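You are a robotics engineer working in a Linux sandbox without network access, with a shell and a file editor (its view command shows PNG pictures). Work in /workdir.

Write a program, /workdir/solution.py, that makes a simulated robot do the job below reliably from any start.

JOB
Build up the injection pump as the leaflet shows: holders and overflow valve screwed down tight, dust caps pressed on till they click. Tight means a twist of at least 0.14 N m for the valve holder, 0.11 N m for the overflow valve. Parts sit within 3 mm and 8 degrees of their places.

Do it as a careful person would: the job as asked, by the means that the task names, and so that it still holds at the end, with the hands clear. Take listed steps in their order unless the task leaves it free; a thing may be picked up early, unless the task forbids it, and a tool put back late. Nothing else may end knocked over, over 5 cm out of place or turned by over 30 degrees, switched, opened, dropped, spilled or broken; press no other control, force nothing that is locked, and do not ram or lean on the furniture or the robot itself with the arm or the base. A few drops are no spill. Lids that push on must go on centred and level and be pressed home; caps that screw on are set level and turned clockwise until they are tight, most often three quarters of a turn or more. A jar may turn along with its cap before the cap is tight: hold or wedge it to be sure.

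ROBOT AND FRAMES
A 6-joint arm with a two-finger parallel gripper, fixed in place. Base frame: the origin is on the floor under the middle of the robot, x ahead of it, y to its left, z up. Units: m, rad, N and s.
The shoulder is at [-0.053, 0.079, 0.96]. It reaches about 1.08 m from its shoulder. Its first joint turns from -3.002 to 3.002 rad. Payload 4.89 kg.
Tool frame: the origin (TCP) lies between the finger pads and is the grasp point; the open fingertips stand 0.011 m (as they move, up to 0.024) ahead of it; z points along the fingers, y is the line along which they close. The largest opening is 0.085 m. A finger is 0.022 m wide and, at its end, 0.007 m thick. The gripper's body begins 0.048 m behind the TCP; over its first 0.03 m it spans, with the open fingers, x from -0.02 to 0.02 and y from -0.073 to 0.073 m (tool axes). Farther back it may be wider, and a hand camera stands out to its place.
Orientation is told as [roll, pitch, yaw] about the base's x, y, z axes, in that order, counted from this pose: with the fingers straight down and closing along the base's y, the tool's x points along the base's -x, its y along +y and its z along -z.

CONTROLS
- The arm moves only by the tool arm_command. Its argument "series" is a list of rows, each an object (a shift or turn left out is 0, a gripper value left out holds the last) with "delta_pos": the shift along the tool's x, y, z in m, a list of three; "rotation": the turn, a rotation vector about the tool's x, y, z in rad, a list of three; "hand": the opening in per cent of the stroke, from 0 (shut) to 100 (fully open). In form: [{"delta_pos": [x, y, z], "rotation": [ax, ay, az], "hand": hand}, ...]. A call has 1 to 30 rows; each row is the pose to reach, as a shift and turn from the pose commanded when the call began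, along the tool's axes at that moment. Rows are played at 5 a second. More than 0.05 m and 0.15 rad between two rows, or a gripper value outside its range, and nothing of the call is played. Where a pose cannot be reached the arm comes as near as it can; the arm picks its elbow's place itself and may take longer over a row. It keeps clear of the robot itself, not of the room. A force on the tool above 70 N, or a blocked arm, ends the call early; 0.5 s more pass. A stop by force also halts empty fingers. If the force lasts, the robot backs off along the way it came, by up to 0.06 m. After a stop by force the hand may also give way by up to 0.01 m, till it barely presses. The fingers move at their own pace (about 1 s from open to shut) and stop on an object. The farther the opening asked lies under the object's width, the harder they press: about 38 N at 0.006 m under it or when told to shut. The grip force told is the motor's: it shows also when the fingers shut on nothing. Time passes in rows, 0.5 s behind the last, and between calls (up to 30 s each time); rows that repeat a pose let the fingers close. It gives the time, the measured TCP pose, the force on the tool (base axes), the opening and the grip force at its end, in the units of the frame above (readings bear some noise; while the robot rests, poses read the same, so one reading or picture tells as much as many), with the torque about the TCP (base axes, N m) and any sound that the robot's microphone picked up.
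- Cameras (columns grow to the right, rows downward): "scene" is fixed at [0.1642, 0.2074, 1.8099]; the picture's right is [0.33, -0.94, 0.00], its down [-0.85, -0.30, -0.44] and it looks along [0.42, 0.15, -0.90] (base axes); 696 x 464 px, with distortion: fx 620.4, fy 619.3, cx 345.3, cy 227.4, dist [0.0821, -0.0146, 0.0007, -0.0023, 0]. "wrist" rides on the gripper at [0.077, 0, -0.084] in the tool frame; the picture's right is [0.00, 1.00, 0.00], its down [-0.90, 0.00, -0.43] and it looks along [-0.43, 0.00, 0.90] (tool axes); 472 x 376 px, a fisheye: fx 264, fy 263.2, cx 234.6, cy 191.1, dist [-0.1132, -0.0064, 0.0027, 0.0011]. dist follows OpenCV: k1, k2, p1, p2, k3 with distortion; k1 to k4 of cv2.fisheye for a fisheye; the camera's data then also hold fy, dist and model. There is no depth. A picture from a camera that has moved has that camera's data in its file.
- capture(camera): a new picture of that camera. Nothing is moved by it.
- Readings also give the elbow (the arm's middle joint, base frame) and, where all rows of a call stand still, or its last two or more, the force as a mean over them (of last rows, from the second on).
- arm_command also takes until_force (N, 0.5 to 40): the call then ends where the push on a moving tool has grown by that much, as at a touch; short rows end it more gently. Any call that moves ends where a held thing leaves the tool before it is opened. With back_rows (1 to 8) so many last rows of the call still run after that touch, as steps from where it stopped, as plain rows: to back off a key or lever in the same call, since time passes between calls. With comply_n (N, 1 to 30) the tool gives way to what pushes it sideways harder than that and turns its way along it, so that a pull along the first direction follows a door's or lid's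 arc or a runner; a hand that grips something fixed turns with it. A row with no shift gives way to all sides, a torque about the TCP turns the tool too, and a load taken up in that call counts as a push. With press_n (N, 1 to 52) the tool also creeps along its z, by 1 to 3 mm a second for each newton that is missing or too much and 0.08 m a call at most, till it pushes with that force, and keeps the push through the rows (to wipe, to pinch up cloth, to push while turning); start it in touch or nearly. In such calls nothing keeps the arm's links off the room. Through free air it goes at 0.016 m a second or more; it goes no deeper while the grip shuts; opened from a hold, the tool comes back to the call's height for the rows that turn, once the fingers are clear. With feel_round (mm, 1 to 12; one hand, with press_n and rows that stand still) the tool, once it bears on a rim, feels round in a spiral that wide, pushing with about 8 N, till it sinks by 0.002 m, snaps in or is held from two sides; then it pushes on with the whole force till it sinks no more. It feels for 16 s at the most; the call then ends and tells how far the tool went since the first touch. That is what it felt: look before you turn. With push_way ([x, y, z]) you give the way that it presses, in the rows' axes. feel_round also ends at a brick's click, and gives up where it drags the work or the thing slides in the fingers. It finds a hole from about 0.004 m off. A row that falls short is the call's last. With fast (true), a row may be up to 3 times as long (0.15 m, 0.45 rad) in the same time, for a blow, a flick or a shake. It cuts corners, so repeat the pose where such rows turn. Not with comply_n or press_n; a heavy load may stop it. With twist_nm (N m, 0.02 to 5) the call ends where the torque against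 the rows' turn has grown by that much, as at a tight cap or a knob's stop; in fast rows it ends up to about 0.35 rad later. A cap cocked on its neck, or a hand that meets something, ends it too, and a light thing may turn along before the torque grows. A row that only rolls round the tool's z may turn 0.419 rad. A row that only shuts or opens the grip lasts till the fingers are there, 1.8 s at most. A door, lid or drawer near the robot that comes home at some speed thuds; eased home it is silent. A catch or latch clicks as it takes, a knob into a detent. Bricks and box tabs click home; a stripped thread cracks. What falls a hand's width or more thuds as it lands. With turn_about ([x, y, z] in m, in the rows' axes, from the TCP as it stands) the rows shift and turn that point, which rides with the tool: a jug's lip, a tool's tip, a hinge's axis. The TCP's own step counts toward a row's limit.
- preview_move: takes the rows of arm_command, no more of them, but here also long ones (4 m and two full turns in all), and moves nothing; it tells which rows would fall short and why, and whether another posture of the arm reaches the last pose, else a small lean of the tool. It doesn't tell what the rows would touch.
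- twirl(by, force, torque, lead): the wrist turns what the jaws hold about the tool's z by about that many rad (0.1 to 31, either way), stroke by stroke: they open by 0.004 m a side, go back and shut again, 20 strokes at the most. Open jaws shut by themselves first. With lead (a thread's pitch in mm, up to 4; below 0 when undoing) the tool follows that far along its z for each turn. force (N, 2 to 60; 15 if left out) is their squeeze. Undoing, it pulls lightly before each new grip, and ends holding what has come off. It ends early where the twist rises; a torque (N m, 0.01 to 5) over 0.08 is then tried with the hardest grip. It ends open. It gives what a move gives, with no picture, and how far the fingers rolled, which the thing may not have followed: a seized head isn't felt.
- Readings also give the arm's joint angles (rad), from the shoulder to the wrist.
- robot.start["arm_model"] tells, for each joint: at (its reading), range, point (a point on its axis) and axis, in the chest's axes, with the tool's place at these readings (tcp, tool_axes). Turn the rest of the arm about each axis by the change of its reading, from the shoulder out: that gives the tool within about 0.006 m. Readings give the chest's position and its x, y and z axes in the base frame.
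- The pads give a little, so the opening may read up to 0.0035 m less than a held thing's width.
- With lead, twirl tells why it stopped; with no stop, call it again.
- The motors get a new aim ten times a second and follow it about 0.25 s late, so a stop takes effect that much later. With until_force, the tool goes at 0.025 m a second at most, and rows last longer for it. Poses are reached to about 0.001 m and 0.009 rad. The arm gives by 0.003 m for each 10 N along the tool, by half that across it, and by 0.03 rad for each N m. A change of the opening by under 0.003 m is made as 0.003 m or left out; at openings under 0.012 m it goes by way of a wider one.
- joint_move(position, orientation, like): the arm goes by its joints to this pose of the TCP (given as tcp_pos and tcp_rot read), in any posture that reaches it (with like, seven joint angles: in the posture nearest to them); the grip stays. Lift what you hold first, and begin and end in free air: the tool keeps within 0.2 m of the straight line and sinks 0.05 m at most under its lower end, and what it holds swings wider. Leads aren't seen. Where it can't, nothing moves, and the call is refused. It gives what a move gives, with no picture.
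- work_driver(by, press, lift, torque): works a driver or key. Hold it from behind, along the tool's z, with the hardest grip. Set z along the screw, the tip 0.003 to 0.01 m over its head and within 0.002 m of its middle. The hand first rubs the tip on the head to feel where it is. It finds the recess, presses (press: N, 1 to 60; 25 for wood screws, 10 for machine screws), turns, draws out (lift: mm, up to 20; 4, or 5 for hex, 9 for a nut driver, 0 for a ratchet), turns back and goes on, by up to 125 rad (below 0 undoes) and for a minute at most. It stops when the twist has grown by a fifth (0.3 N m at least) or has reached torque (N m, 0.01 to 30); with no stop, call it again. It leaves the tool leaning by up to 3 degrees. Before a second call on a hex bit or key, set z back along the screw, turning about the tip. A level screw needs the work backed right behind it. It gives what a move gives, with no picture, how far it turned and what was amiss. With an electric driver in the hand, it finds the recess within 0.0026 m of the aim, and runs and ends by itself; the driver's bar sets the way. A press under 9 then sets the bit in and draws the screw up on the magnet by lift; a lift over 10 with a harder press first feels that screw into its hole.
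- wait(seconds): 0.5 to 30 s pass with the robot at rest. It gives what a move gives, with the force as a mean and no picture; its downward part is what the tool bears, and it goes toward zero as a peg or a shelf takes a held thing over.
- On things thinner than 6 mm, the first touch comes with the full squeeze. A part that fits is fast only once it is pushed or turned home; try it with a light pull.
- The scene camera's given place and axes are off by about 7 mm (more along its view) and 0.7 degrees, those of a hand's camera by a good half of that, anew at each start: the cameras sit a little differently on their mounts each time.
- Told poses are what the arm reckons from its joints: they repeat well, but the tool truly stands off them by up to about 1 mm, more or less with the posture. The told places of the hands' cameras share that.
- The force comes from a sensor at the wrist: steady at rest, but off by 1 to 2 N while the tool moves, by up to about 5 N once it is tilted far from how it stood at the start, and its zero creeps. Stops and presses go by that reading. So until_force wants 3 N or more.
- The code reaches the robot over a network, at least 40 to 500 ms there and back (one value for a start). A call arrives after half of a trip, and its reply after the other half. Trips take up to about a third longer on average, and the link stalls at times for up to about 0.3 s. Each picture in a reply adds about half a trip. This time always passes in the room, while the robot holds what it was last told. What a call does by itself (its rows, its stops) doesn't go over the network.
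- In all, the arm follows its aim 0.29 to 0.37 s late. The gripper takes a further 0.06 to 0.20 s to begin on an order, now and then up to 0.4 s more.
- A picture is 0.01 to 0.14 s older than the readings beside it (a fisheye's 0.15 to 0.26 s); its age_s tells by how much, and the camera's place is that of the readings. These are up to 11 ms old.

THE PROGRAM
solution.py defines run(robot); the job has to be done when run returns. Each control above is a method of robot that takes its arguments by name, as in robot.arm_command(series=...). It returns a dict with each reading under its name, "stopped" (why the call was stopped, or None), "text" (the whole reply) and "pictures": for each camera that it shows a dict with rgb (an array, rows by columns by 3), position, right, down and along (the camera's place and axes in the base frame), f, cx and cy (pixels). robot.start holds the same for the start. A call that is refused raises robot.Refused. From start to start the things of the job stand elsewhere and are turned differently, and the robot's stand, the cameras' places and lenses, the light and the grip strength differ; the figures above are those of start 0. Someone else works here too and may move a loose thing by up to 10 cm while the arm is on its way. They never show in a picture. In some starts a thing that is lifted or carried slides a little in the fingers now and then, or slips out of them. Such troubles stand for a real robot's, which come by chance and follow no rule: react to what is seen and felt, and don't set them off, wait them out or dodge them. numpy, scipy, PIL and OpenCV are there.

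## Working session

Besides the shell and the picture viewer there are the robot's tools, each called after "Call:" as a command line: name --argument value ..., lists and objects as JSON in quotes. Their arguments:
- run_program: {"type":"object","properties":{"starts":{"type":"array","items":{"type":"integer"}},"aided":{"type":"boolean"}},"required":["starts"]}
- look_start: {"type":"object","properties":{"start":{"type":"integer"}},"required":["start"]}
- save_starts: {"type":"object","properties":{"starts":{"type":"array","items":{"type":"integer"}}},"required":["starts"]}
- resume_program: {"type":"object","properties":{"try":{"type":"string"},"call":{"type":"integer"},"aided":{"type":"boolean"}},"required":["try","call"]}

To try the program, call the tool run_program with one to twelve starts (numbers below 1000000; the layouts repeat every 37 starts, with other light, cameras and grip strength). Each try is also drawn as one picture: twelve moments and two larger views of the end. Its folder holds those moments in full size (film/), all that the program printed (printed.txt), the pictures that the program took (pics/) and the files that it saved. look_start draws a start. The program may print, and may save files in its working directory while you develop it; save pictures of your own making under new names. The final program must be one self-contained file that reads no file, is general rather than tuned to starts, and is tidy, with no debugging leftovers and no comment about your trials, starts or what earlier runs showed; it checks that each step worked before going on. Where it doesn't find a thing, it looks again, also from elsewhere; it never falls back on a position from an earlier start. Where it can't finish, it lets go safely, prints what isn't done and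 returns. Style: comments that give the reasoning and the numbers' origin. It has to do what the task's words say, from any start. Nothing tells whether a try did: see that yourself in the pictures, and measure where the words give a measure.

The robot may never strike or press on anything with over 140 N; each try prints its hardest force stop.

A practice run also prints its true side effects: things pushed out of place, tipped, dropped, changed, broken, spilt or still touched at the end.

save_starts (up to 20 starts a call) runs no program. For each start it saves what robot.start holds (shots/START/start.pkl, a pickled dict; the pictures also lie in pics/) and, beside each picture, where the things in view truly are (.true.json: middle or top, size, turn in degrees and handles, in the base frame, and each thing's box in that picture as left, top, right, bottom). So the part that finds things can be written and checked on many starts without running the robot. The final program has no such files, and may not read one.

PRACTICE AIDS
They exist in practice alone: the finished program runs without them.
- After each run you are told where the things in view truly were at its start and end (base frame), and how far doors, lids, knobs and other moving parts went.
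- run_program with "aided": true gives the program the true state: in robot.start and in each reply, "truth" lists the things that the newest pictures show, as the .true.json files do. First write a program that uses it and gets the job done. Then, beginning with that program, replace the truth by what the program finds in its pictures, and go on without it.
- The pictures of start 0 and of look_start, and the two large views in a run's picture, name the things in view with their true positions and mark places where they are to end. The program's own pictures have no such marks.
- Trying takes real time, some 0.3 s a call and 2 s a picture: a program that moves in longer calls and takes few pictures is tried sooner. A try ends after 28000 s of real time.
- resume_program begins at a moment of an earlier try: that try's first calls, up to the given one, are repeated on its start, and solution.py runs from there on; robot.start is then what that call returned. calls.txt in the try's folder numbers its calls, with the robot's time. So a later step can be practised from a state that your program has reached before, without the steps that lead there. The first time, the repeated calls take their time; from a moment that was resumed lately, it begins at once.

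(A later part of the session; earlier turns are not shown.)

```bash
cd /workdir && cat src/s6_parts.py
```

```text
# ---------------------------------------------------------------------------------------------
# Finding the loose things. Every pixel is given shares of a few shades; a part is found where
# the drawing of its model covers the shades that its surfaces have.
# ---------------------------------------------------------------------------------------------

# Mean and spread of log brightness, log red/green and log blue/green. They count from the
# bench's wood in the same picture, which takes out the exposure and the colour cast.
SHADES = {"wood":   (-0.2, 0.5, 0.02, 0.07, -0.02, 0.11),
          "shadow": (-1.3, 0.6, 0.12, 0.11, -0.18, 0.2),
          "blue":   (-0.7, 0.8, -1.0, 0.25, 1.5, 0.35),
          "pink":   (-0.9, 0.8, 1.1, 0.4, 0.3, 0.15),
          "red":    (-1.6, 0.9, 2.6, 0.5, 0.25, 0.3),
          "green":  (-1.4, 0.9, -1.7, 0.55, -0.6, 0.5),
          "yellow": (-1.1, 1.0, 0.25, 0.25, -1.5, 0.45),
          "glint":  (1.05, 0.3, -0.2, 0.13, -0.3, 0.45),
          "grey":   (-0.3, 1.1, -0.28, 0.09, 0.52, 0.14),
          "dark":   (-3.0, 0.7, -0.2, 0.2, 0.45, 0.35)}
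# How much each shade speaks for or against a surface. Polished steel mirrors what it stands on,
# and the bench shows through a spring.
#                       wood shadow blue  pink  red   green yellow glint grey  dark
SURFACES = {"red":    (-1.0, -1.0, -1.0, 1.0, 1.0, -1.0, -1.0, -1.0, -0.5, 0.3),
            "green":  (-0.5, -0.5, -0.5, -0.5, -0.5, 1.0, -0.5, -0.5, -0.5, 0.0),
            "brass":  (-1.0, -0.3, -1.0, -0.5, -1.0, -1.0, 1.0, 1.0, 0.1, 0.1),
            "steel":  (-1.0, -0.3, -0.7, -0.7, -1.0, -1.0, -0.3, 0.8, 1.0, 0.6),
            "black":  (-1.0, -0.3, -1.0, -0.7, -1.0, -1.0, -0.5, 0.3, 0.7, 1.0),
            "mirror": (-0.2, 0.4, -0.2, -0.2, -0.5, -0.5, -0.2, 0.8, 0.9, 0.6)}
# The surface by which parts are first noticed; the plain ones come last.
MARKS = {"brass": ["holder"], "red": ["cap"], "green": ["spring"], "steel": ["overflow", "valve"]}
CELL = 3 * MM            # of the grids on which the views are put together


def tones_of(view):
    red, green, blue = np.moveaxis(np.log(view.light + 0.004), -1, 0)
    return np.stack([(red + green + blue) / 3, red - green, blue - green], -1)


def wood_colour(views, pump):
    """The colour of the bench in front of the pump, most of which is bare."""
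    strip = moved(pump.frame, box_points(-150, 150, -170, -80, 0, 0, 6))
    found = []
    for view in views:
        pixels = view.project(strip)
        u, v = pixels[view.shows(pixels) & ~view.hidden(strip, [pump])].astype(int).T
        found.append(tones_of(view)[v, u, 1:])
    return np.median(np.vstack(found), 0)


def read(image, pixels):
    return cv2.remap(np.ascontiguousarray(image, np.float32), pixels, None, cv2.INTER_LINEAR)


def disc(radius):
    return cv2.getStructuringElement(cv2.MORPH_ELLIPSE, (2 * int(radius) + 1,) * 2)


class Evidence:
    """What each pixel of a view says: a few colour maps, votes for each surface, and edges."""

    def __init__(self, view, bench):
        self.view = view
        tones = tones_of(view)
        wooden = np.abs(tones[..., 1:] - bench.wood).max(-1) < 0.12
        tones -= np.median(tones[wooden], 0) if wooden.sum() > 500 else [-1.2, *bench.wood]
        table = np.array(list(SHADES.values()), np.float32)
        apart = np.square((tones[..., None, :] - table[:, ::2]) / table[:, 1::2]).sum(-1)
        shares = (1 + apart / 8) ** -5.5 / table[:, 1::2].prod(1)      # bells with wide skirts
        shares /= shares.sum(-1, keepdims=True) + 0.02
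        shade = dict(zip(SHADES, np.moveaxis(shares, -1, 0)))
        self.blue, self.bluish = shade["blue"].copy(), tones[..., 2].copy()

        pixels = np.stack(np.meshgrid(*map(np.arange, view.rgb.shape[1::-1])), -1)
        rays = view.rays(pixels)

        def reach(solid, skin=1.5 * MM):
            return solid.reach(view.eye, rays, skin) if solid else np.full(wooden.shape, np.inf)

        plate, brass, steel = (reach(Solid(bench.pump.frame, boxes))
                               for boxes in ([FOOT_PLATE], PUMP_BRASS, PUMP_STEEL))
        seen = view.shows(pixels) & np.isinf(reach(hand_solid(view.tool, view.opening)))
        self.known = seen & np.isinf(np.minimum(brass, steel))
        # Down to this height a ray is not stopped by the hand or the pump.
        self.lowest = np.where(seen, view.eye[2] + np.minimum(steel, 2) * np.minimum(rays[..., 2], 0),
                               9).astype(np.float32)
        if bench.top:
            seen &= reach(bench.leaflet, 8 * MM) >= steel
            self.known &= seen & np.isfinite(reach(bench.top, -2 * MM))

        self.votes = shares @ np.array(list(SURFACES.values()), np.float32).T
        self.votes[..., 0] -= 1.3 * shade["pink"] * np.isfinite(plate)
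        self.votes *= self.known[..., None]
        # Against the pump or the floor only the three strong colours tell.
        for index, name in enumerate(("red", "green", "yellow")):
            self.votes[..., index] += shade[name] * (seen & ~self.known & np.isinf(brass))

        # Edges across and down the picture, scaled so that any clear edge peaks near 1.
        soft = cv2.GaussianBlur(view.light, (0, 0), 0.7)
        slopes = np.abs(np.gradient(soft, axis=(1, 0))).sum(-1)
        scale = cv2.dilate(np.hypot(*slopes), disc(2)) + 0.06 * soft.sum(-1) + 0.005
        self.edges = (slopes / scale - 0.2) * self.known

    def spend(self, part):
        """Pixels that belong to one part can speak for no other."""
        mask = np.zeros(self.known.shape, np.uint8)
        for rim in self.view.project(moved(part.frame, rims_of(part.kind))):
            cv2.fillConvexPoly(mask, cv2.convexHull(np.int32(rim * 16)), 1, shift=4)
        inside = cv2.dilate(mask, disc(1)) > 0
        self.votes[inside] = np.minimum(self.votes[inside], 0)

    def pixels(self, points):
        return np.float32(self.view.project(points)).reshape(-1, points.shape[-2], 2)

    def at(self, image, points):
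        return read(image, self.pixels(points)).reshape(points.shape[:-1])

    def worth(self, points):
        """How well the view shows the points: near and steep views count most."""
        way, pixels = self.view.eye - points, self.pixels(points)
        lowest = cv2.remap(self.lowest, pixels, None, cv2.INTER_NEAREST, borderValue=9)
        clear = lowest.reshape(way.shape[:-1]) < points[..., 2] + 12 * MM
        return clear * (0.2 * np.maximum(way[..., 2], 0) / np.sum(way ** 2, -1)) ** 2


class Blend:
    """Averages images of several views at a set of points."""

    def __init__(self, evidence, points):
        self.pixels = [one.pixels(points) for one in evidence]
        self.worth = np.array([one.worth(points) for one in evidence])
        self.weights = self.worth ** 2 / (np.sum(self.worth ** 2, 0) + 1e-9)

    def of(self, images):
        return sum(weight * read(image, pixels).reshape(weight.shape)
                   for weight, image, pixels in zip(self.weights, images, self.pixels))


class Patch:
    """The votes and edges of one view round a place, on a grid of the given cell size."""

    def __init__(self, evidence, kind, place, radius, cell):
        self.view, self.kind, self.size = evidence.view, kind, 2 * int(radius / cell) + 1
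        self.zoom = np.linalg.norm(place - self.view.eye) / self.view.focal[0] / cell
        self.shift = self.size // 2 - self.zoom * self.view.project(place)

        def cut(image, offset=(0, 0)):
            warp = np.c_[np.eye(2) * self.zoom, self.shift - offset]
            return cv2.warpAffine(np.float32(image), warp, (self.size,) * 2, flags=cv2.INTER_CUBIC)

        self.known = cut(evidence.known)
        self.votes = np.array([cut(evidence.votes[..., list(SURFACES).index(section[4])])
                               for section in PROFILES[kind]])
        # An edge under the drawing's outline counts like a strip of 2 mm with the right shade.
        self.edges = [cut(image, offset) * 2 * MM / cell
                      for image, offset in zip(evidence.edges, np.eye(2) / 2)]

    def project(self, points):
        return self.view.project(points) * self.zoom + self.shift

    def draw(self, frame):
        """The part's sections by number, the far ones painted first; and their outlines."""
        rims = np.int32(self.project(moved(frame, rims_of(self.kind))) * 16)
        eye = (self.view.eye - frame[:3, 3]) @ frame[:3, 2] / MM
        near = [abs((z0 + z1) / 2 - eye) for z0, z1, *_ in PROFILES[self.kind]]
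        drawing = np.zeros((self.size + 1,) * 2, np.uint8)
        for index in np.argsort(near)[::-1]:
            cv2.fillConvexPoly(drawing, cv2.convexHull(rims[index]), int(index) + 1, shift=4)
        inner = drawing[:-1, :-1]
        return inner.copy(), (inner != drawing[:-1, 1:], inner != drawing[1:, :-1])

    def score(self, frame):
        drawing, outlines = self.draw(frame)
        covered = np.flatnonzero(drawing)
        return (self.votes.reshape(len(self.votes), -1)[drawing.flat[covered] - 1, covered].sum()
                + sum(edges[outline].sum() for edges, outline in zip(self.edges, outlines)))

    def scores(self, part, shifts):
        """The scores of the part at many small shifts at once."""
        drawing, outlines = self.draw(part.frame)
        masks = [*(drawing == number + 1 for number in range(len(self.votes))), *outlines]
        left, top, width, height = cv2.boundingRect(np.uint8(drawing))
        corner = np.maximum([left - 1, top - 1], 0)
        box = np.s_[corner[1]:top + height + 1, corner[0]:left + width + 1]
        table = sum(cv2.matchTemplate(image, np.float32(mask[box]), cv2.TM_CCORR)
                    for image, mask in zip([*self.votes, *self.edges], masks))
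        return sample(table, self.project(part.middle + shifts) - self.project(part.middle) + corner)


def resting(kind, place, axes):
    """The frame of a part whose middle is over the place and whose lowest point is level with it."""
    half = PROFILES[kind][-1][1] * MM / 2
    lowest = (rims_of(kind) @ axes[2]).min()
    return pose([*(place[:2] - half * axes[:2, 2]), place[2] - lowest], axes)


def is_hexagon(kind):
    return any(section[3] for section in PROFILES[kind])


def likely_turns(kind, propped):
    """How a part can rest: on its foot, on its head, on its side, or propped on an edge."""
    spins = turn(np.arange(0, 60, 15 if is_hexagon(kind) else 60)[:, None] * DEG * UP)
    round_about = turn(np.arange(0, 360, 18)[:, None] * DEG * UP)
    lying = [axes @ turn(tilt * DEG * EY) for axes in round_about
             for tilt in ((90, 66, 114) if propped else (90,))]
    if len(PROFILES[kind]) == 1:                 # both ends look alike
        return [*spins, *lying[:len(lying) // 2]]
    return [*spins, *lying, *(spins @ turn(np.pi * EX) if is_hexagon(kind) else [])]


def fit_part(kind, evidence, seed, bench):
    """The pose near the seed in which the part agrees best with the views, or None."""
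    half = PROFILES[kind][-1][1] * MM / 2
    patches = [Patch(one, kind, seed, half + 24 * MM, 1.1 * MM) for one in evidence]
    levels = bench.levels_near(seed, half + 15 * MM)
    ticks = np.arange(-15, 15.1, 1.2) * MM
    places = np.stack(np.meshgrid(seed[0] + ticks, seed[1] + ticks, levels), -1).reshape(-1, 3)
    guesses = []
    for axes in likely_turns(kind, propped=len(levels) > 1):
        part = Part(kind, pose(seed - half * axes[:, 2], axes))
        shifts = places + (Part(kind, resting(kind, np.zeros(3), axes)).middle - seed)
        scores = sum(patch.scores(part, shifts) for patch in patches).reshape(-1, len(levels))
        for level, best in enumerate(scores.argmax(0)):
            place = places[best * len(levels) + level]
            guess = Part(kind, resting(kind, place, axes))
            guesses.append((scores[best, level] * bench.likelihood(guess), place, axes))
    guesses.sort(key=lambda guess: -guess[0])
    # Refine the best guess, and close runners-up that point quite another way.
    cell = min(np.linalg.norm(one.view.eye - seed) for one in evidence) / 500
    tried, fits = [], []
    for score, place, axes in guesses:
        if (score > 0.8 * guesses[0][0] > 0 and len(tried) < 3
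                and all(axes[:, 2] @ axis < 0.7 for axis in tried)):
            tried.append(axes[:, 2])
            fits += polish(kind, evidence, place, axes, cell)
    return max(fits, key=lambda fit: fit.score * bench.likelihood(fit), default=None)


def polish(kind, evidence, place, axes, cell):
    """Refine a resting pose, first at its tilt and then freely; gives both."""
    first = Part(kind, resting(kind, place, axes))
    patches = [Patch(one, kind, first.middle, first.length / 2 + 14 * MM, cell) for one in evidence]
    area = sum(np.count_nonzero(patch.draw(first.frame)[0]) for patch in patches)

    def frame_at(x):
        return resting(kind, place + x[:3], turn(x[3] * UP) @ axes @ turn(x[4:]))

    def score(x):
        frame = frame_at(x)
        # The second term: heights are known to a millimetre or two.
        return sum(patch.score(frame) for patch in patches) - area * (x[2] / (12 * MM)) ** 2

    spin = 0.1 * (is_hexagon(kind) or abs(axes[2, 2]) < 0.9)
    level = climb(score, np.zeros(7), [MM, MM, MM, spin, 0, 0, 0], 3)
    free = climb(score, level[0], [MM, MM, MM, 0, 0.12, 0.12, 0.15 * is_hexagon(kind)], 3)
    fits = []
    for x, value in (level, free):
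        part = Part(kind, frame_at(x))
        known = np.concatenate([patch.known[patch.draw(part.frame)[0] > 0] for patch in patches])
        part.score = value * cell ** 2
        part.likeness = value / max(known.sum(), 0.6 * len(known), 1)
        fits.append(part)
    return fits


def find_parts(evidence, bench, grid):
    """All parts over a grid of points at about their height."""
    blend = Blend(evidence, grid)
    searched = (blend.worth.max(0) > 0.08) & (bench.top.distance(grid * [1, 1, 0]
                                                                 + bench.height * UP) < CELL)
    parts = []
    for mark, kinds in MARKS.items():
        left = searched.copy()
        for _ in range(40):
            votes = [np.maximum(one.votes[..., list(SURFACES).index(mark)], 0) for one in evidence]
            strength = cv2.GaussianBlur(blend.of(votes), (0, 0), 4 * MM / CELL) * left
            if strength.max() < 0.2:
                break
            spot = np.unravel_index(strength.argmax(), strength.shape)
            worth = blend.worth[:, spot[0], spot[1]]
            best = [evidence[i] for i in np.argsort(-worth)[:3] if worth[i] > 0.2 * worth.max()]
            fits = [fit_part(kind, best, grid[spot], bench) for kind in kinds]
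            fits = [fit for fit in fits if fit and fit.likeness > 0.35
                    and all(other.distance(fit.middle) > 2 * MM for other in parts)]
            if fits:
                parts.append(max(fits, key=lambda fit: fit.score))
                parts[-1].views = best
                for one in evidence:
                    one.spend(parts[-1])
            left &= np.linalg.norm(grid - grid[spot], axis=-1) > (6 if fits else 14) * MM
    return parts


def fit_board(boxes, evidence, frame, steps):
    """Move a board's outline onto the border of the blue; gives it and the share that agrees."""
    _, length, _, width, _, height = np.array(boxes[0]) * MM
    share = np.linspace(-0.9, 0.9, 16)[:, None]
    sides = [(EX * length, EY * width), (EY * width, EX * length)]
    rim = np.vstack([sign * out + share * along for out, along in sides for sign in (1, -1)])
    outward = np.repeat([EX, -EX, EY, -EY], len(share), 0)
    worth = np.array([one.worth(moved(frame, rim + height * UP)) ** 2 for one in evidence])
    weights = worth / (worth.sum(0) + 0.01)

    def frame_at(x):
        return frame @ pose([x[0], x[1], 0], turn(x[2] * UP))

    def contrast(x):
        board, total = frame_at(x), 0
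        for one, weight in zip(evidence, weights):
            if weight.max() > 0.03:
                # Where the camera sees a side of the board, the blue ends at its foot.
                facing = np.sum((moved(inverse(board), one.view.eye) - rim) * outward, 1) > 0
                border = rim + ~facing[:, None] * height * UP
                blue = one.at(one.blue, moved(board, border + aside * outward))
                total += weight @ (blue[:3] - blue[3:]).mean(0)
        return total / (weights.sum() + 1e-9)

    aside = np.array([-1, -2.5, -6, 1, 2.5, 6])[:, None, None] * MM
    x, agreement = climb(contrast, np.zeros(3), steps)
    return Solid(frame_at(x), boxes), agreement


def find_boards(evidence, bench, grid):
    """Boards are blue patches of the right size; their rings tell which way round they lie."""
    blue = Blend(evidence, grid + 10 * MM * UP).of([one.blue for one in evidence])
    patches = cv2.morphologyEx(np.uint8(blue > 0.5), cv2.MORPH_OPEN, disc(3))
    boards = []
    for outline in cv2.findContours(patches, cv2.RETR_EXTERNAL, cv2.CHAIN_APPROX_NONE)[0]:
        points = np.float32(grid[outline[:, 0, 1], outline[:, 0, 0], :2])
        middle, size, angle = cv2.minAreaRect(points)
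        if not 0.015 < np.prod(size) < 0.05:
            continue
        frame = pose([*middle, bench.height], turn((angle + 90 * (size[1] > size[0])) * DEG * UP))
        board, agreement = max((fit_board(boxes, evidence, frame, [4 * MM, 4 * MM, 0.03])
                                for boxes in BOARDS), key=lambda fit: fit[1])
        rings = np.vstack([box_points(*box.ravel() / MM, 2) for box in board.boxes[1:]])
        ways = [board.frame, board.frame @ pose(rotation=turn(np.pi * UP))]
        edges = [one.edges.sum(0) * (one.blue > 0.5) for one in evidence]
        board.frame = max(ways, key=lambda way: Blend(evidence, moved(way, rings)).of(edges).mean())
        if agreement > 0.4:
            boards.append(board)
    return boards


def find_top_and_leaflet(evidence, bench, grid):
    """The bench's top and the leaflet's foot: floor and paper are bluer than the wood."""
    blend = Blend(evidence, grid)
    seen = blend.worth.max(0) > 0.02
    bluish = cv2.medianBlur(np.float32(blend.of([one.bluish for one in evidence])), 3)
    wood = cv2.morphologyEx(np.uint8(seen & (bluish < 0.13)), cv2.MORPH_OPEN, disc(2))
    outline = max(cv2.findContours(wood, cv2.RETR_EXTERNAL, cv2.CHAIN_APPROX_NONE)[0],
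                  key=cv2.contourArea)
    # The pump is bolted on square with the bench. Only the front and the ends are seen whole.
    x, y, _ = moved(inverse(bench.pump.frame), grid[outline[:, 0, 1], outline[:, 0, 0]]).T / MM
    left, right, front = np.percentile(x, 3), np.percentile(x, 97), np.percentile(y, 8)
    top = Solid(bench.pump.frame, [(left, right, front, 450, -5, 0)])

    # The paper begins at a straight line of its width; the bench shows before it and beside it.
    paper = np.float32(np.clip((bluish - 0.25) / 0.15, -1, 1) * seen * (bluish < 0.8))
    half = LEAFLET_BOX[1]
    probes = [(box_points(8 - half, half - 8, 5, 17, 0, 0, 12), 1),
              (box_points(-half, half, -17, -5, 0, 0, 12), -1),
              *[(box_points(*sorted((side * (half + 10), side * (half + 46))), 4, 16, 0, 0, 12), -3)
                for side in (1, -1)]]
    points = np.vstack([points for points, _ in probes])
    signs = np.concatenate([np.full(len(points), sign) for points, sign in probes])
    corner = moved(inverse(bench.pump.frame), grid[0, 0])

    def contrast(x):
        cells = (points @ turn(x[2] * UP).T + [x[0], x[1], 0] - corner) / CELL
        return signs @ read(paper, np.float32(cells[None, :, :2]))[0] / np.abs(signs).sum()

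    tries = itertools.product(np.arange(-0.3, 0.31, 0.04), np.arange(0.08, 0.3, 0.012),
                              np.arange(-36, 37, 4) * DEG)
    x, agreement = climb(contrast, max(tries, key=contrast), [0.02, 0.006, 0.03])
    frame = bench.pump.frame @ pose([x[0], x[1], 0], turn(x[2] * UP) @ turn(-LEAFLET_LEAN * EX))
    return top, Solid(frame, [LEAFLET_BOX]) if agreement > 0.3 else bench.leaflet
```

```bash
cd /workdir && cat src/s7_moves.py dev/rec.py dev/exp1.py dev/exp2.py dev/lib.py dev/t9.py build.py
```

```text
# ---------------------------------------------------------------------------------------------
# Getting about and looking.
# ---------------------------------------------------------------------------------------------

NARROW = 0.03            # the fingers' opening while the empty hand travels and looks


def tool_turns(leans, sides, spins):
    """Tool orientations: each lean from the vertical, to each side, at each spin; and the leans."""
    swings = [lean * heading(side) for lean in leans
              for side in np.arange(sides if lean else 1) * 2 * np.pi / sides]
    spun = turn(np.arange(spins)[:, None] * 2 * np.pi / spins * UP) @ TOOL_DOWN
    return ((turn(swings)[:, None] @ spun).reshape(-1, 3, 3),
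            np.repeat(np.linalg.norm(swings, axis=1), spins))


class Mover:
    """Moves the hand about the bench without touching anything, and takes pictures."""

    def __init__(self, robot):
        self.robot = robot
        self.arm = Arm(robot)
        self.kinematics = self.arm.kinematics
        self.bench = Bench(self.kinematics)
        self.correction = np.zeros(6)
        self.load = None                 # points of the carried part in the tool frame

    def shoot(self):
        return View(self.arm.picture(), self.arm.opening, self.correction)

    def room_at(self, tool, opening=None):
        opening = self.arm.opening if opening is None else opening
        return min(self.bench.hand_room(tool, opening, load=self.load))

    def raised(self, tool, height):
        """The pose lifted to a height, and drawn towards the robot if the reach needs that."""
        lifted = shifted(tool, max(0, height - tool[2, 3]) * UP)
        inward = unit((self.kinematics.base - tool[:3, 3]) * [1, 1, 0])
        for _ in range(30):
            if self.kinematics.allowed(self.kinematics.joints(lifted)):
                break
            lifted = shifted(lifted, 0.01 * inward)
        return lifted

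    def swing(self, start, end, step, step_turn):
        """Poses on the way on which all joints turn evenly; it cannot leave the arm's reach."""
        first, last = self.kinematics.joints(np.array([start, end]))
        count = 1
        while True:
            path = self.kinematics.links(np.linspace(first, last, count + 1))[3]
            worst = np.max([gap_between(a, b) for a, b in zip(path, path[1:])], 0)
            excess = max(worst[0] / step, worst[1] / step_turn)
            if excess <= 1:
                return path[1:]
            count = int(np.ceil(count * excess))

    def route(self, goal, opening):
        """The lowest free way up, across and down to the goal, as its two corners; or None."""
        start = self.arm.tool
        ends = [(tool[:3, 3], 0.6 * self.room_at(tool, opening)) for tool in (start, goal)]

        def free(tool):
            # 15 mm of room, less only close to an end that has less itself.
            needed = min(15 * MM, *[room + 0.12 * np.linalg.norm(tool[:3, 3] - place)
                                    for place, room in ends])
            return self.room_at(tool, opening) > max(needed - MM, -0.5)

        for height in self.bench.height + np.array([0, 0.1, 0.14, 0.18, 0.22, 0.27, 0.33, 0.4]):
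            first, second = self.raised(start, height), self.raised(goal, height)
            if np.isnan(self.kinematics.joints(np.array([first, second]))).any():
                continue
            path = [*self.swing(first, second, 0.02, 0.1), *line(start, first, 0.015),
                    *line(second, goal, 0.015)]
            if all(free(tool) for tool in path[::4]) and all(free(tool) for tool in path):
                return first, second
        return None

    def travel(self, goal, opening=None, corners=None):
        """Go to a pose in free air, setting the fingers on the way."""
        widest = max(self.arm.opening, opening or 0)
        corners = corners or self.route(goal, widest)
        if corners is None:
            raise Trouble("no free way to the next pose")
        first, second = corners
        # The arm follows late and cuts corners, so a corner's pose is given twice.
        path = [*line(self.arm.tool, first), first] if first[2, 3] > self.arm.tool[2, 3] else []
        path += [*self.swing(first, second, 0.045, 0.14), second]
        stopped = self.arm.play(path, opening=opening)
        distance, angle = gap_between(self.arm.tool, goal)
        if not stopped and (distance > 3 * MM or angle > 0.02):
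            stopped = self.arm.play([*line(self.arm.tool, goal, 0.03), goal])
        distance, angle = gap_between(self.arm.tool, goal)
        if stopped or distance > 8 * MM or angle > 0.05:
            raise Trouble(f"the arm did not get to its goal ({stopped})")

    def look(self, target, distance, awkward, leans=(0, 15, 30, 45), ups=(-3, 10, 22, 30)):
        """Take a picture of a point from about that distance.

        awkward(directions) rates the directions from the point to the camera; ups are the
        angles above the picture's middle at which the point may appear (the fingers are below).
        """
        turns, lean = tool_turns(np.array(leans) * DEG, 8, 16)
        options = []
        for up, aside, farther in itertools.product(ups, (0, -18, 18), (1, 1.2, 1.5, 1.9)):
            ray = CAMERA_MOUNT[:3, :3] @ unit([np.tan(aside * DEG), -np.tan(up * DEG), 1])
            back = -turns @ ray
            tools = pose(target + back * distance * farther - turns @ CAMERA_MOUNT[:3, 3], turns)
            joints = self.kinematics.joints(tools)
            wrist_way = np.abs(joints[:, 5] - self.kinematics.joints(self.arm.tool)[5])
            cost = (awkward(back) + lean / (30 * DEG) + 0.3 * np.nan_to_num(wrist_way)
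                    + 0.2 * np.abs(joints[:, 5]) + abs(aside) / 60 + 4 * (farther - 1))
            good = self.kinematics.allowed(joints) & (back[:, 2] > 0.2)
            options += zip(cost[good], tools[good])
        options.sort(key=lambda option: option[0])
        blocked = 0
        for _, tool in options[:2500]:
            sight = np.linspace(target, moved(tool, CAMERA_MOUNT[:3, 3]), 24)[3:]
            if any(solid.distance(sight).min() < 6 * MM for solid in self.bench.fixtures()):
                continue
            opening = max(self.arm.opening, NARROW)
            if self.room_at(tool, opening) < 18 * MM:
                continue
            corners = self.route(tool, opening)
            if corners:
                self.travel(tool, None if self.load is not None else NARROW, corners)
                return self.shoot()
            blocked += 1
            if blocked > 8:
                break
        raise Trouble("no place to look from")

    def look_from(self, target, direction, distance, **options):
        return self.look(target, distance,
                         lambda back: (angle_between(back, direction) / (12 * DEG)) ** 2, **options)

    def feel(self, way, reach, force=4.0, step=1.0 * MM):
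        """Creep along a direction till something resists; tells whether anything did.

        A stop takes 0.25 s, so at 5 mm a second the push grows by only some 4 N more.
        """
        return bool(self.arm.go(shifted(self.arm.tool, unit(way) * reach), step, until_force=force))

    def find_pump(self):
        """Look round from high above the bench's edge till the pump shows, then go closer."""
        base, here = self.kinematics.base, self.arm.tool[:3, 3]
        bearing = np.arctan2(*(here - base)[1::-1])
        swings = sorted(np.arange(-1.5, 1.6, 0.5), key=lambda side: abs(side - bearing / 2))
        for radius, side in itertools.product((0.56, 0.44, 0.66), swings):
            place = base + radius * heading(side) + 0.17 * UP
            self.travel(pose(place, turn(side * UP) @ TOOL_DOWN), NARROW)
            pump = spot_pump(self.shoot(), self.bench.height)
            if pump is None:
                continue
            # A second picture from straight above must show the same row.
            middle = moved(pump, [0.025, 0, PUMP_TOP])
            outward = turn(np.arctan2(*(middle - base)[1::-1]) * UP) @ TOOL_DOWN
            self.travel(self.raised(pose(middle - 0.04 * outward[:, 0] * -1, outward),
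                                    middle[2] + 0.17))
            view = self.shoot()
            pump = spot_pump(view, pump[2, 3])
            if pump is None or np.linalg.norm(moved(pump, [0.025, 0, PUMP_TOP]) - middle) > 0.04:
                continue
            # The small port marks the drive end.
            other_way = pump @ pose([PORT_X[0] + PORT_X[-1], 0, 0], turn(np.pi * UP))
            scores = [match_rims(view, frame, 4)[3] for frame in (pump, other_way)]
            if max(scores) > 0.5:
                return (pump, other_way)[int(np.argmax(scores))], view
        raise Trouble("the pump was not found")

    def set_pump(self, frame):
        self.bench.pump = Solid(frame, PUMP_BOXES)
        self.bench.height = frame[2, 3]

    def measure_pump(self):
        """Find the pump and calibrate the camera on it."""
        pump, view = self.find_pump()
        self.set_pump(pump)
        # Till the leaflet has been measured, keep out of all the room behind the pump.
        self.bench.leaflet = Solid(pump @ pose([0, 0.075, 0], turn(-20 * DEG * EX)),
                                   [(-350, 350, 0, 200, 0, 310)])
        views, middle = [view], moved(pump, [0.025, 0, PUMP_TOP])
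        # Turning the hand about the vertical shows the mount's error across the tool; leaning
        # it shows the error along the tool.
        for spin, lean, distance in ((0, -25, 0.17), (0, 0, 0.16), (70, 0, 0.17), (140, 0, 0.17),
                                     (70, 22, 0.17), (-70, 22, 0.17), (-140, 0, 0.17),
                                     (-70, 0, 0.17)):
            axes = pump[:3, :3] @ turn((90 + spin) * DEG * UP) @ turn(lean * DEG * EY) @ TOOL_DOWN
            tool = pose(middle - axes @ moved(CAMERA_MOUNT, distance * UP), axes)
            if self.room_at(tool) > 15 * MM and self.route(tool, NARROW):
                self.travel(tool)
                views.append(self.shoot())
        self.correction, pump, miss = calibrate(views, pump, self.correction)
        if len(views) < 5 or miss > 0.6:
            raise Trouble("the camera could not be calibrated on the pump")
        self.set_pump(pump)
        return views, miss
# development only: records every picture and call
import pickle, time, traceback
np.set_printoptions(precision=4,suppress=True,linewidth=200)
class Rec:
    def __init__(s,robot):
        s.robot=robot; s.start=robot.start; s.Refused=robot.Refused; s.truth=robot.start.get('truth'); s.log=open('log.txt','w'); s.n=0; s.shots=[]; s.tag=''; s.last=robot.start; s.t0=time.time()
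    def __getattr__(s,name):
        def call(**kw):
            t=time.time(); o=getattr(s.robot,name)(**kw); s.n+=1
            if o.get('truth') is not None: s.truth=o['truth']
            if name=='capture':
                s.shots.append(dict(tag=s.tag,pic=o['pictures'][kw['camera']],truth=o.get('truth'),opening=s.last['opening'],n=s.n)); txt='shot %d'%(len(s.shots)-1)
            elif name=='preview_move': txt=o['text']
            else:
                s.last=o
                skip=('text','truth','pictures','joint angles','elbow',"joints allow a turn about the tool's z of",'chest position','chest axes')
                txt=' '.join(f'{k}={v}' for k,v in o.items() if k not in skip and v is not None)
            a={k:(v if k!='series' else (len(v),v[0].get('hand'))) for k,v in kw.items()}
            s.log.write(f'{s.n} [{time.time()-s.t0:.0f} {time.time()-t:.1f}] {name} {a} -> {txt}\n'); s.log.flush()
            return o
        return call
    def note(s,*a):
        s.log.write('# '+' '.join(str(x) for x in a)+'\n'); s.log.flush()
    def save(s,**extra): pickle.dump(dict(shots=s.shots,start={k:v for k,v in s.start.items() if k!='pictures'},**extra),open('shots.pkl','wb'))
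def run(robot):
    robot=Rec(robot); m=Mover(robot); extra={}
    try:
        robot.tag='pump'
        views,miss=m.measure_pump(); P=m.bench.pump.frame
        print('pump',P[:3,3],np.arctan2(P[1,0],P[0,0]),'corr',m.correction*1000,'miss',miss,len(views))
        extra=dict(pump=P,corr=m.correction)
        for op in (0,0.04):
            T=P@pose([0.0985 if op==0 else 0.072,0,PUMP_TOP+fingertip(op)+0.006],turn(90*DEG*UP)@TOOL_DOWN)
            m.travel(shifted(T,0.03*UP),op); m.arm.go(T); m.feel(-UP,0.012)
            print('touch',op,(m.arm.tool[2,3]-P[2,3]-PUMP_TOP)*1000,m.arm.tool[2,3],m.arm.force)
            m.arm.go(shifted(T,0.03*UP))
        robot.tag='survey'
        back=P[:3,:3]@unit([0,-0.2,1])
        for x,y in [(-.42,.0),(-.42,-.15),(-.25,-.02),(-.22,-.16),(-.07,-.12),(.08,-.12),(.24,-.16),(.27,-.02),(.44,-.16),(.46,0)]:
            m.look_from(moved(P,[x,y,0]),back,0.29,ups=(0,10,20))
        truth=robot.start['truth']
        kinds={'delivery valve':.03,'delivery spring':.021,'valve holder':.046,'dust cap':.017,'overflow valve':.038}
        seen={}
        for s in [dict(truth=truth)]+robot.shots:
            for t in s['truth']:
                if t['name'] in kinds: seen[(t['name'],)+tuple(np.round(t['centre'],2))]=t
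        for t in seen.values():
            m.bench.parts.append(Solid(pose(t['centre']),rods=[(-15,16,46 if t['tilt']>20 else 18,0)]))
        extra['truth']=list(seen.values())
        for t in sorted(seen.values(),key=lambda t:-(inverse(P)@np.r_[t['centre'],1])[0]):
            c=np.array(t['centre']); robot.tag=('part',t)
            try:
                v=m.look_from(c,UP,0.145)
                d=unit(v.eye-c)
                m.look(c,0.145,lambda b:((angle_between(b,UP)-35*DEG)/(10*DEG))**2+np.maximum(0,(28*DEG-angle_between(b,d))/(5*DEG))**2)
            except Trouble as e: print('trouble',t,e)
    except Exception: traceback.print_exc()
    robot.save(**extra); print('real',time.time()-robot.t0,'cpu',time.process_time())
def run(robot):
    robot=Rec(robot); m=Mover(robot); extra={}; arm=m.arm
    def shot(tag): robot.tag=tag; return m.shoot()
    def rel(P): return np.round((inverse(P)@arm.tool)[:3,3]*1000,1)
    try:
        robot.tag='pump'
        views,miss=m.measure_pump(); P=m.bench.pump.frame; H=m.bench.height
        extra=dict(pump=P,corr=m.correction)
        DOWN=P[:3,:3]@turn(np.pi*UP)@TOOL_DOWN   # camera towards -x of pump
        if abs(m.kinematics.joints(pose(m.bench.port(0),DOWN))[5])>2: DOWN=P[:3,:3]@TOOL_DOWN
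        def pick(c,base,tipz,w,R,name):
            T=pose([c[0],c[1],base+tipz+fingertip(w)],R)
            m.travel(shifted(T,0.04*UP),w+0.012); shot(name+' above')
            arm.go(T,0.01); arm.settle(T); shot(name+' around')
            arm.set_fingers(w-0.006); robot.note(name,'gripped',arm.opening); shot(name+' gripped')
            z=arm.tool[2,3]-base
            arm.go(shifted(arm.tool,0.05*UP)); shot(name+' lifted')
            return z
        def put(i,z,name,depth,force=4):
            port=m.bench.port(i); T=pose(port+(z+0.004)*UP,DOWN)
            m.travel(shifted(T,0.03*UP)); arm.go(T); arm.settle(T); shot(name+' over')
            for k in range(3):
                hit=m.feel(-UP,depth+0.004,force=force)
                robot.note(name,'hit',hit,'base below top',(port[2]-arm.tool[2,3]+z)*1000,rel(P),arm.force)
                break
            shot(name+' in')
        def leave(w,name):
            arm.set_fingers(w+0.008); shot(name+' open'); arm.go(shifted(arm.tool,0.04*UP)); shot(name+' left')
        for i,c in ((0,[0.589,0.315]),(1,[0.566,0.436])):
            z=pick(c,H,0.0205,0.0064,DOWN,'valve'); put(i,z,'valve',0.021); leave(0.0064,'valve')
        z=pick([0.59,0.469],H,0.008,0.0104,DOWN,'spring')
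        T0=z; port=m.bench.port(0); T=pose(port+(z+0.016)*UP,DOWN); m.travel(shifted(T,0.02*UP)); arm.go(T); arm.settle(T); shot('spring over')
        hit=m.feel(-UP,0.021); robot.note('spring hit',hit,(port[2]-arm.tool[2,3]+z)*1000,arm.force); shot('spring in'); leave(0.0104,'spring')
        # holder
        c=np.array([0.519,0.391,H+0.012]); a=heading(np.array(13*DEG)); side=np.cross(UP,a)
        part=pose(c-0.023*a,np.array([UP,-side*-1*-1,a]).T*[1,1,1]); part[:3,1]=np.cross(a,UP)
        zt=unit(-a*np.sin(45*DEG)-UP*np.cos(45*DEG))
        best=None
        for sg in (1,-1):
            y=side*sg; R=np.array([np.cross(y,zt),y,zt]).T
            if R[2,0]>0: best=R      # camera up at the pick
        R=best
        tipc=c-0.003*a-0.002*UP
        T=pose(tipc-zt*fingertip(0.028),R)
        robot.note('room',m.bench.hand_room(T,0.04))
        pre=shifted(T,-0.04*zt); m.travel(pre,0.04); shot('holder above'); arm.go(T,0.01); shot('holder around')
        arm.set_fingers(0.02); shot('holder gripped'); G=inverse(arm.tool)@part
        arm.go(shifted(arm.tool,0.06*UP)); shot('holder lifted')
        opts=[]
        for ang in np.arange(0,360,15):
            S=pose([0.55,0.27,H+0.003],turn(ang*DEG*UP))@inverse(G)
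            j=m.kinematics.joints(S)
            if m.kinematics.allowed(j): opts.append((min(m.bench.hand_room(S,0.04)[1],0.02)-0.002*abs(j[5]-m.kinematics.joints(arm.tool)[5]),ang,S))
        robot.note([(round(o[0],3),o[1]) for o in opts])
        _,ang,S=max(opts,key=lambda o:o[0])
        m.travel(shifted(S,0.04*UP)); arm.go(S); shot('holder upright'); hit=m.feel(-UP,0.008); robot.note('stand',hit,(arm.tool@G)[:3,3],arm.force)
        st=arm.tool@G
        arm.set_fingers(0.04); shot('holder stood'); arm.go(shifted(arm.tool,-0.05*arm.tool[:3,2])); shot('holder stood2')
        tr=min([t for t in robot.truth if t['name']=='valve holder'],key=lambda t:np.linalg.norm(np.array(t['centre'])[:2]-st[:2,3])); robot.note(tr,st)
        f=np.arctan2(st[1,0],st[0,0])
        R=min([turn((f+k*np.pi/3+np.pi/2)*UP)@TOOL_DOWN for k in range(6)],key=lambda R:np.linalg.norm(turn_of(R.T@DOWN)))
        z=pick(tr['centre'],H,0.014,0.024,R,'holder2')
        T=pose(port+(z+0.022)*UP,DOWN); m.travel(shifted(T,0.02*UP)); arm.go(T); arm.settle(T); shot('holder over')
        hit=m.feel(-UP,0.036); robot.note('holder hit',hit,(port[2]-arm.tool[2,3]+z)*1000,arm.force); shot('holder in')
        for k in range(3):
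            o=arm.take(robot.twirl(by=12,force=15,torque=0.2,lead=1.5)); robot.note(o['text'],rel(P)); shot('holder twirled')
            robot.note([t for t in robot.truth if t['name']=='valve holder'])
            if o['stopped']: break
        arm.go(shifted(arm.tool,0.05*UP)); shot('holder left')
        z=pick([0.547,0.487],H,0.006,0.017,DOWN,'cap')
        T=pose(port+(z+0.048)*UP,DOWN); m.travel(shifted(T,0.02*UP)); arm.go(T); arm.settle(T); shot('cap over')
        for F in (4,10,20):
            hit=m.feel(-UP,0.03,force=F); robot.note('cap hit',hit,(port[2]-arm.tool[2,3]+z)*1000,arm.force,arm.reply['text']); shot('cap on')
        leave(0.017,'cap')
    except Exception: traceback.print_exc()
    robot.save(**extra); print('real',time.time()-robot.t0,'cpu',time.process_time())
import pickle,sys,glob,os,time
sys.path.insert(0,'/workdir')
import build
exec(build.source(),globals())
from mont import mont
np.set_printoptions(precision=4,suppress=True,linewidth=200)
def load(run):
    d=pickle.load(open(run+'/shots.pkl','rb'))
    for s in d['shots']: s['view']=View(s['pic'],s['opening'],d.get('corr',np.zeros(6)))
    return d
def crop(view,X,half=40,scale=4,img=None):
    u,v=view.project(np.array(X,float))
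    M=np.array([[scale,0,(half-u)*scale],[0,scale,(half-v)*scale]])
    im=np.ascontiguousarray(view.rgb[...,::-1]) if img is None else img
    return cv2.warpAffine(im,M,(int(2*half*scale),int(2*half*scale)),flags=cv2.INTER_CUBIC),M
def poly(im,view,P,col,M=None):
    uv=view.project(np.asarray(P))
    if M is not None: uv=uv@M[:,:2].T+M[:,2]
    if np.abs(uv).max()<5000: cv2.polylines(im,[np.int32(np.round(uv*16))],False,col,1,cv2.LINE_AA,4)
NAMES={'delivery valve':'valve','delivery spring':'spring','valve holder':'holder','dust cap':'cap','overflow valve':'overflow'}
def truth_frame(t):
    R=turn(t['yaw']*DEG*UP)@turn(t['tilt']*DEG*EX)
    if t['tilt']>20: R=R@turn(90*DEG*UP)
    else: R=R@turn(30*DEG*UP)
    return pose(np.array(t['centre'])-R[:,2]*t['size'][2]/2,R)
exec(open('/workdir/dev/lib.py').read())
def prep(r):
    d=load(r); b=Bench(None); b.pump=Solid(d['pump'],PUMP_BOXES); b.height=d['pump'][2,3]
    b.wood=wood_colour([s['view'] for s in d['shots'] if s['tag'] in('pump','survey')][-16:],b.pump)
    V=[s['view'] for s in d['shots'] if s['tag'] in('survey','pump')][-18:]
    xs=np.arange(-.72,.72,CELL); ys=np.arange(-.36,.36,CELL); d['grid']=moved(d['pump'],np.stack([*np.meshgrid(xs,ys),np.zeros((len(ys),len(xs)))],-1))
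    ev=[Evidence(v,b) for v in V]; b.boards=find_boards(ev,b,d['grid']); b.top,b.leaflet=find_top_and_leaflet(ev,b,d['grid'])
    d['ev']=[Evidence(v,b) for v in V]
    return d,b
def overlay(view,part,half=45,scale=2.2):
    im,M=crop(view,part.middle,half,scale)
    for rim in view.project(moved(part.frame,rims_of(part.kind))):
        uv=rim@M[:,:2].T+M[:,2]; cv2.polylines(im,[cv2.convexHull(np.int32(uv*16))],True,(255,0,255),1,cv2.LINE_AA,4)
    return im
if __name__=='__main__':
  res=[]
  for r in sorted(glob.glob('runs/00[67]_start*'))[int(sys.argv[1])::2]:
    d,b=prep(r); print(r[9:],[(round(B.boxes[0,0,1]*2000),*(moved(inverse(d['pump']),B.frame[:3,3])[:2]*1000).round(1).tolist(),round(turn_of((inverse(d['pump'])@B.frame)[:3,:3])[2]/DEG,1).item()) for B in b.boards]); C=[s for s in d['shots'] if s['tag'][0]=='part']
    for key,g in itertools.groupby(C,lambda s:id(s['tag'][1])):
        g=list(g); t=g[0]['tag'][1]; k=NAMES[t['name']]
        if k!='overflow' and not all(any(x['centre']==t['centre'] for x in s['truth']) for s in g): continue
        ev=[Evidence(s['view'],b) for s in g]; t0=time.time()
        seed=np.array([*t['centre'][:2],b.height+0.012])+np.r_[np.random.uniform(-4,4,2)*MM,0]
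        p=fit_part(k,ev,seed,b); F=truth_frame(t)
        a=angle_between(p.axis,F[:3,2])/DEG
        if k in('cap','spring','holder','valve'): a=min(a,180-a)
        res.append(dict(r=r[9:],k=k,tilt=t['tilt'],e=(p.middle-t['centre'])*1000,a=a,q=p.likeness,t=time.time()-t0,ims=[overlay(s['view'],p) for s in g],ftilt=angle_between(p.axis,UP)/DEG))
  pickle.dump(res,open('/tmp/res%s.pkl'%sys.argv[1],'wb'))
import glob,sys
def source(extra=()):
    return '\n\n'.join(open(f).read().rstrip('\n')+'\n' for f in sorted(glob.glob('/workdir/src/s*.py'))+list(extra))
if __name__=='__main__':
    open('/workdir/solution.py','w').write(source(sys.argv[1:]))
```

```bash
cd /workdir && ls runs | head -50; grep -v capture runs/008_start0/log.txt | sed -n '30,200p' | cut -c1-330 | grep -n -E "twirl|#|stopped" | cut -c1-420 | head -50
```

```text
003_start0
004_start0
005_start0
006_start1
006_start5
007_start0
007_start10
007_start11
007_start13
007_start15
007_start16
007_start2
007_start3
007_start4
007_start7
007_start8
007_start9
008_start0
1:45 [79 8.3] arm_command {'series': (25, None), 'until_force': 4} -> stopped=stopped in row 25: the force on the tool changed by as much as was asked; the commanded pose now lies on the row's line, as far along as the tool got clock=75.2 tcp_pos=[0.7433, 0.4284, 0.8826] tcp_rot=[0.0, 0.002, 1.548] contact_force=[-0.6, 0.0, 0.9] t
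2:# valve hit True base below top 19.399999999999974 [-72.2  -0.2 142.9] [-0.6  0.   0.9]
14:# valve gripped 0.0068
21:71 [120 7.4] arm_command {'series': (25, None), 'until_force': 4} -> stopped=stopped in row 25: the force on the tool changed by as much as was asked; the commanded pose now lies on the row's line, as far along as the tool got clock=109.3 tcp_pos=[0.7421, 0.3796, 0.8825] tcp_rot=[0.0, 0.002, 1.55] contact_force=[-0.3, -1.2, 0.6]
22:# valve hit True base below top 19.300000000000097 [-23.4  -0.1 142.8] [-0.3 -1.2  0.6]
29:# spring gripped 0.0106
39:# spring hit False 4.0000000000000036 [-0.8 -0.5  1.9]
42:# room (np.float64(0.0030575160942520885), np.float64(0.021877013979396925))
48:# [(np.float64(0.015), np.int64(45)), (np.float64(0.015), np.int64(60)), (np.float64(0.015), np.int64(75)), (np.float64(0.016), np.int64(90)), (np.float64(0.016), np.int64(105)), (np.float64(0.017), np.int64(120)), (np.float64(0.018), np.int64(135)), (np.float64(0.018), np.int64(150)), (np.float64(0.019), np.int64(165)), (np.flo
52:113 [193 2.6] arm_command {'series': (8, None), 'until_force': 4.0} -> stopped=stopped in row 6: the force on the tool changed by as much as was asked; the commanded pose now lies on the row's line, as far along as the tool got clock=165.9 tcp_pos=[0.536, 0.2658, 0.7766] tcp_rot=[0.003, -0.782, 0.265] contact_force=[1.6, -1.7, 1
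53:# stand True [0.5501 0.2693 0.7404] [ 1.6 -1.7  1.9]
56:# {'name': 'valve holder', 'centre': [0.549, 0.27, 0.763], 'size': [0.028, 0.024, 0.046], 'yaw': 106.0, 'tilt': 0, 'foot_top_z': [0.74, 0.786]} [[-0.9642  0.2653  0.0014  0.5501]
69:# holder2 gripped 0.0239
74:136 [241 10.5] arm_command {'series': (30, None), 'until_force': 4.0} -> stopped=stopped in row 27: the force on the tool changed by as much as was asked; the commanded pose now lies on the row's line, as far along as the tool got clock=200.7 tcp_pos=[0.7432, 0.4289, 0.8936] tcp_rot=[-0.005, -0.002, 1.545] contact_force=[-0.1, 0
75:# holder hit True 2.2000000000000908 [-0.1  0.1 -0.7]
76:138 [313 70.0] twirl {'by': 12, 'force': 15, 'torque': 0.2, 'lead': 1.5} -> clock=244.9 tcp_pos=[0.7435, 0.4276, 0.8919] tcp_rot=[0.009, -0.01, -1.028] contact_force=[0.2, -0.7, 0.0] mean force=[-0.14, -0.5, 0.21] torque=[0.08, 0.01, 0.02] opening=0.0372 gripper_force=0.0 fingers rolled=12.008 strokes=5
77:# clock: 244.9
91:# [{'name': 'valve holder', 'centre': [0.743, 0.428, 0.873], 'size': [0.028, 0.024, 0.046], 'yaw': 122.0, 'tilt': 0, 'foot_top_z': [0.85, 0.896]}, {'name': 'valve holder', 'centre': [0.615, 0.366, 0.752], 'size': [0.028, 0.024, 0.046], 'yaw': -21.0, 'tilt': 90, 'foot_top_z': [0.74, 0.764]}, {'name': 'valve holder', 'centre': [0.
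92:140 [399 84.5] twirl {'by': 12, 'force': 15, 'torque': 0.2, 'lead': 1.5} -> stopped=the twist at the wrist rose to the torque asked for clock=297.6 tcp_pos=[0.7433, 0.4281, 0.8901] tcp_rot=[0.003, -0.009, -1.166] contact_force=[0.0, -0.6, 0.3] mean force=[-0.13, -0.69, 0.37] torque=[0.07, -0.02, 0.02] opening=0.0372 gripper_forc
93:# clock: 297.6
107:stopped: the twist at the wrist rose to the torque asked for [-71.9  -0.2 150.4]
108:# [{'name': 'valve holder', 'centre': [0.743, 0.428, 0.87], 'size': [0.028, 0.024, 0.046], 'yaw': -127.0, 'tilt': 0, 'foot_top_z': [0.847, 0.893]}, {'name': 'valve holder', 'centre': [0.615, 0.366, 0.752], 'size': [0.028, 0.024, 0.046], 'yaw': -21.0, 'tilt': 90, 'foot_top_z': [0.74, 0.764]}, {'name': 'valve holder', 'centre': [0
113:# cap gripped 0.0167
117:155 [441 12.5] arm_command {'series': (30, None), 'until_force': 4} -> stopped=stopped in row 29: the force on the tool changed by as much as was asked; the commanded pose now lies on the row's line, as far along as the tool got clock=322.6 tcp_pos=[0.7436, 0.4289, 0.911] tcp_rot=[-0.004, 0.005, 1.548] contact_force=[0.0, -0.5, 
118:# cap hit True -23.600000000000065 [ 0.  -0.5  1.4] clock: 322.6
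130:stopped in row 29: the force on the tool changed by as much as was asked; the commanded pose now lies on the row's line, as far along as the tool got
131:157 [449 6.4] arm_command {'series': (30, None), 'until_force': 10} -> stopped=stopped in row 8: the force on the tool changed by as much as was asked; the commanded pose now lies on the row's line, as far along as the tool got clock=325.3 tcp_pos=[0.7436, 0.4289, 0.911] tcp_rot=[-0.004, 0.003, 1.548] contact_force=[0.1, -0.7, 2
132:# cap hit True -23.600000000000065 [ 0.1 -0.7  2. ] clock: 325.3
144:stopped in row 8: the force on the tool changed by as much as was asked; the commanded pose now lies on the row's line, as far along as the tool got
145:159 [459 8.7] arm_command {'series': (30, None), 'until_force': 20} -> stopped=stopped in row 14: the force on the tool changed by as much as was asked; the commanded pose now lies on the row's line, as far along as the tool got clock=329.4 tcp_pos=[0.7435, 0.4286, 0.9098] tcp_rot=[-0.005, 0.003, 1.548] contact_force=[0.1, -0.5,
146:# cap hit True -22.400000000000087 [ 0.1 -0.5  2.8] clock: 329.4
159:stopped in row 14: the force on the tool changed by as much as was asked; the commanded pose now lies on the row's line, as far along as the tool got
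```

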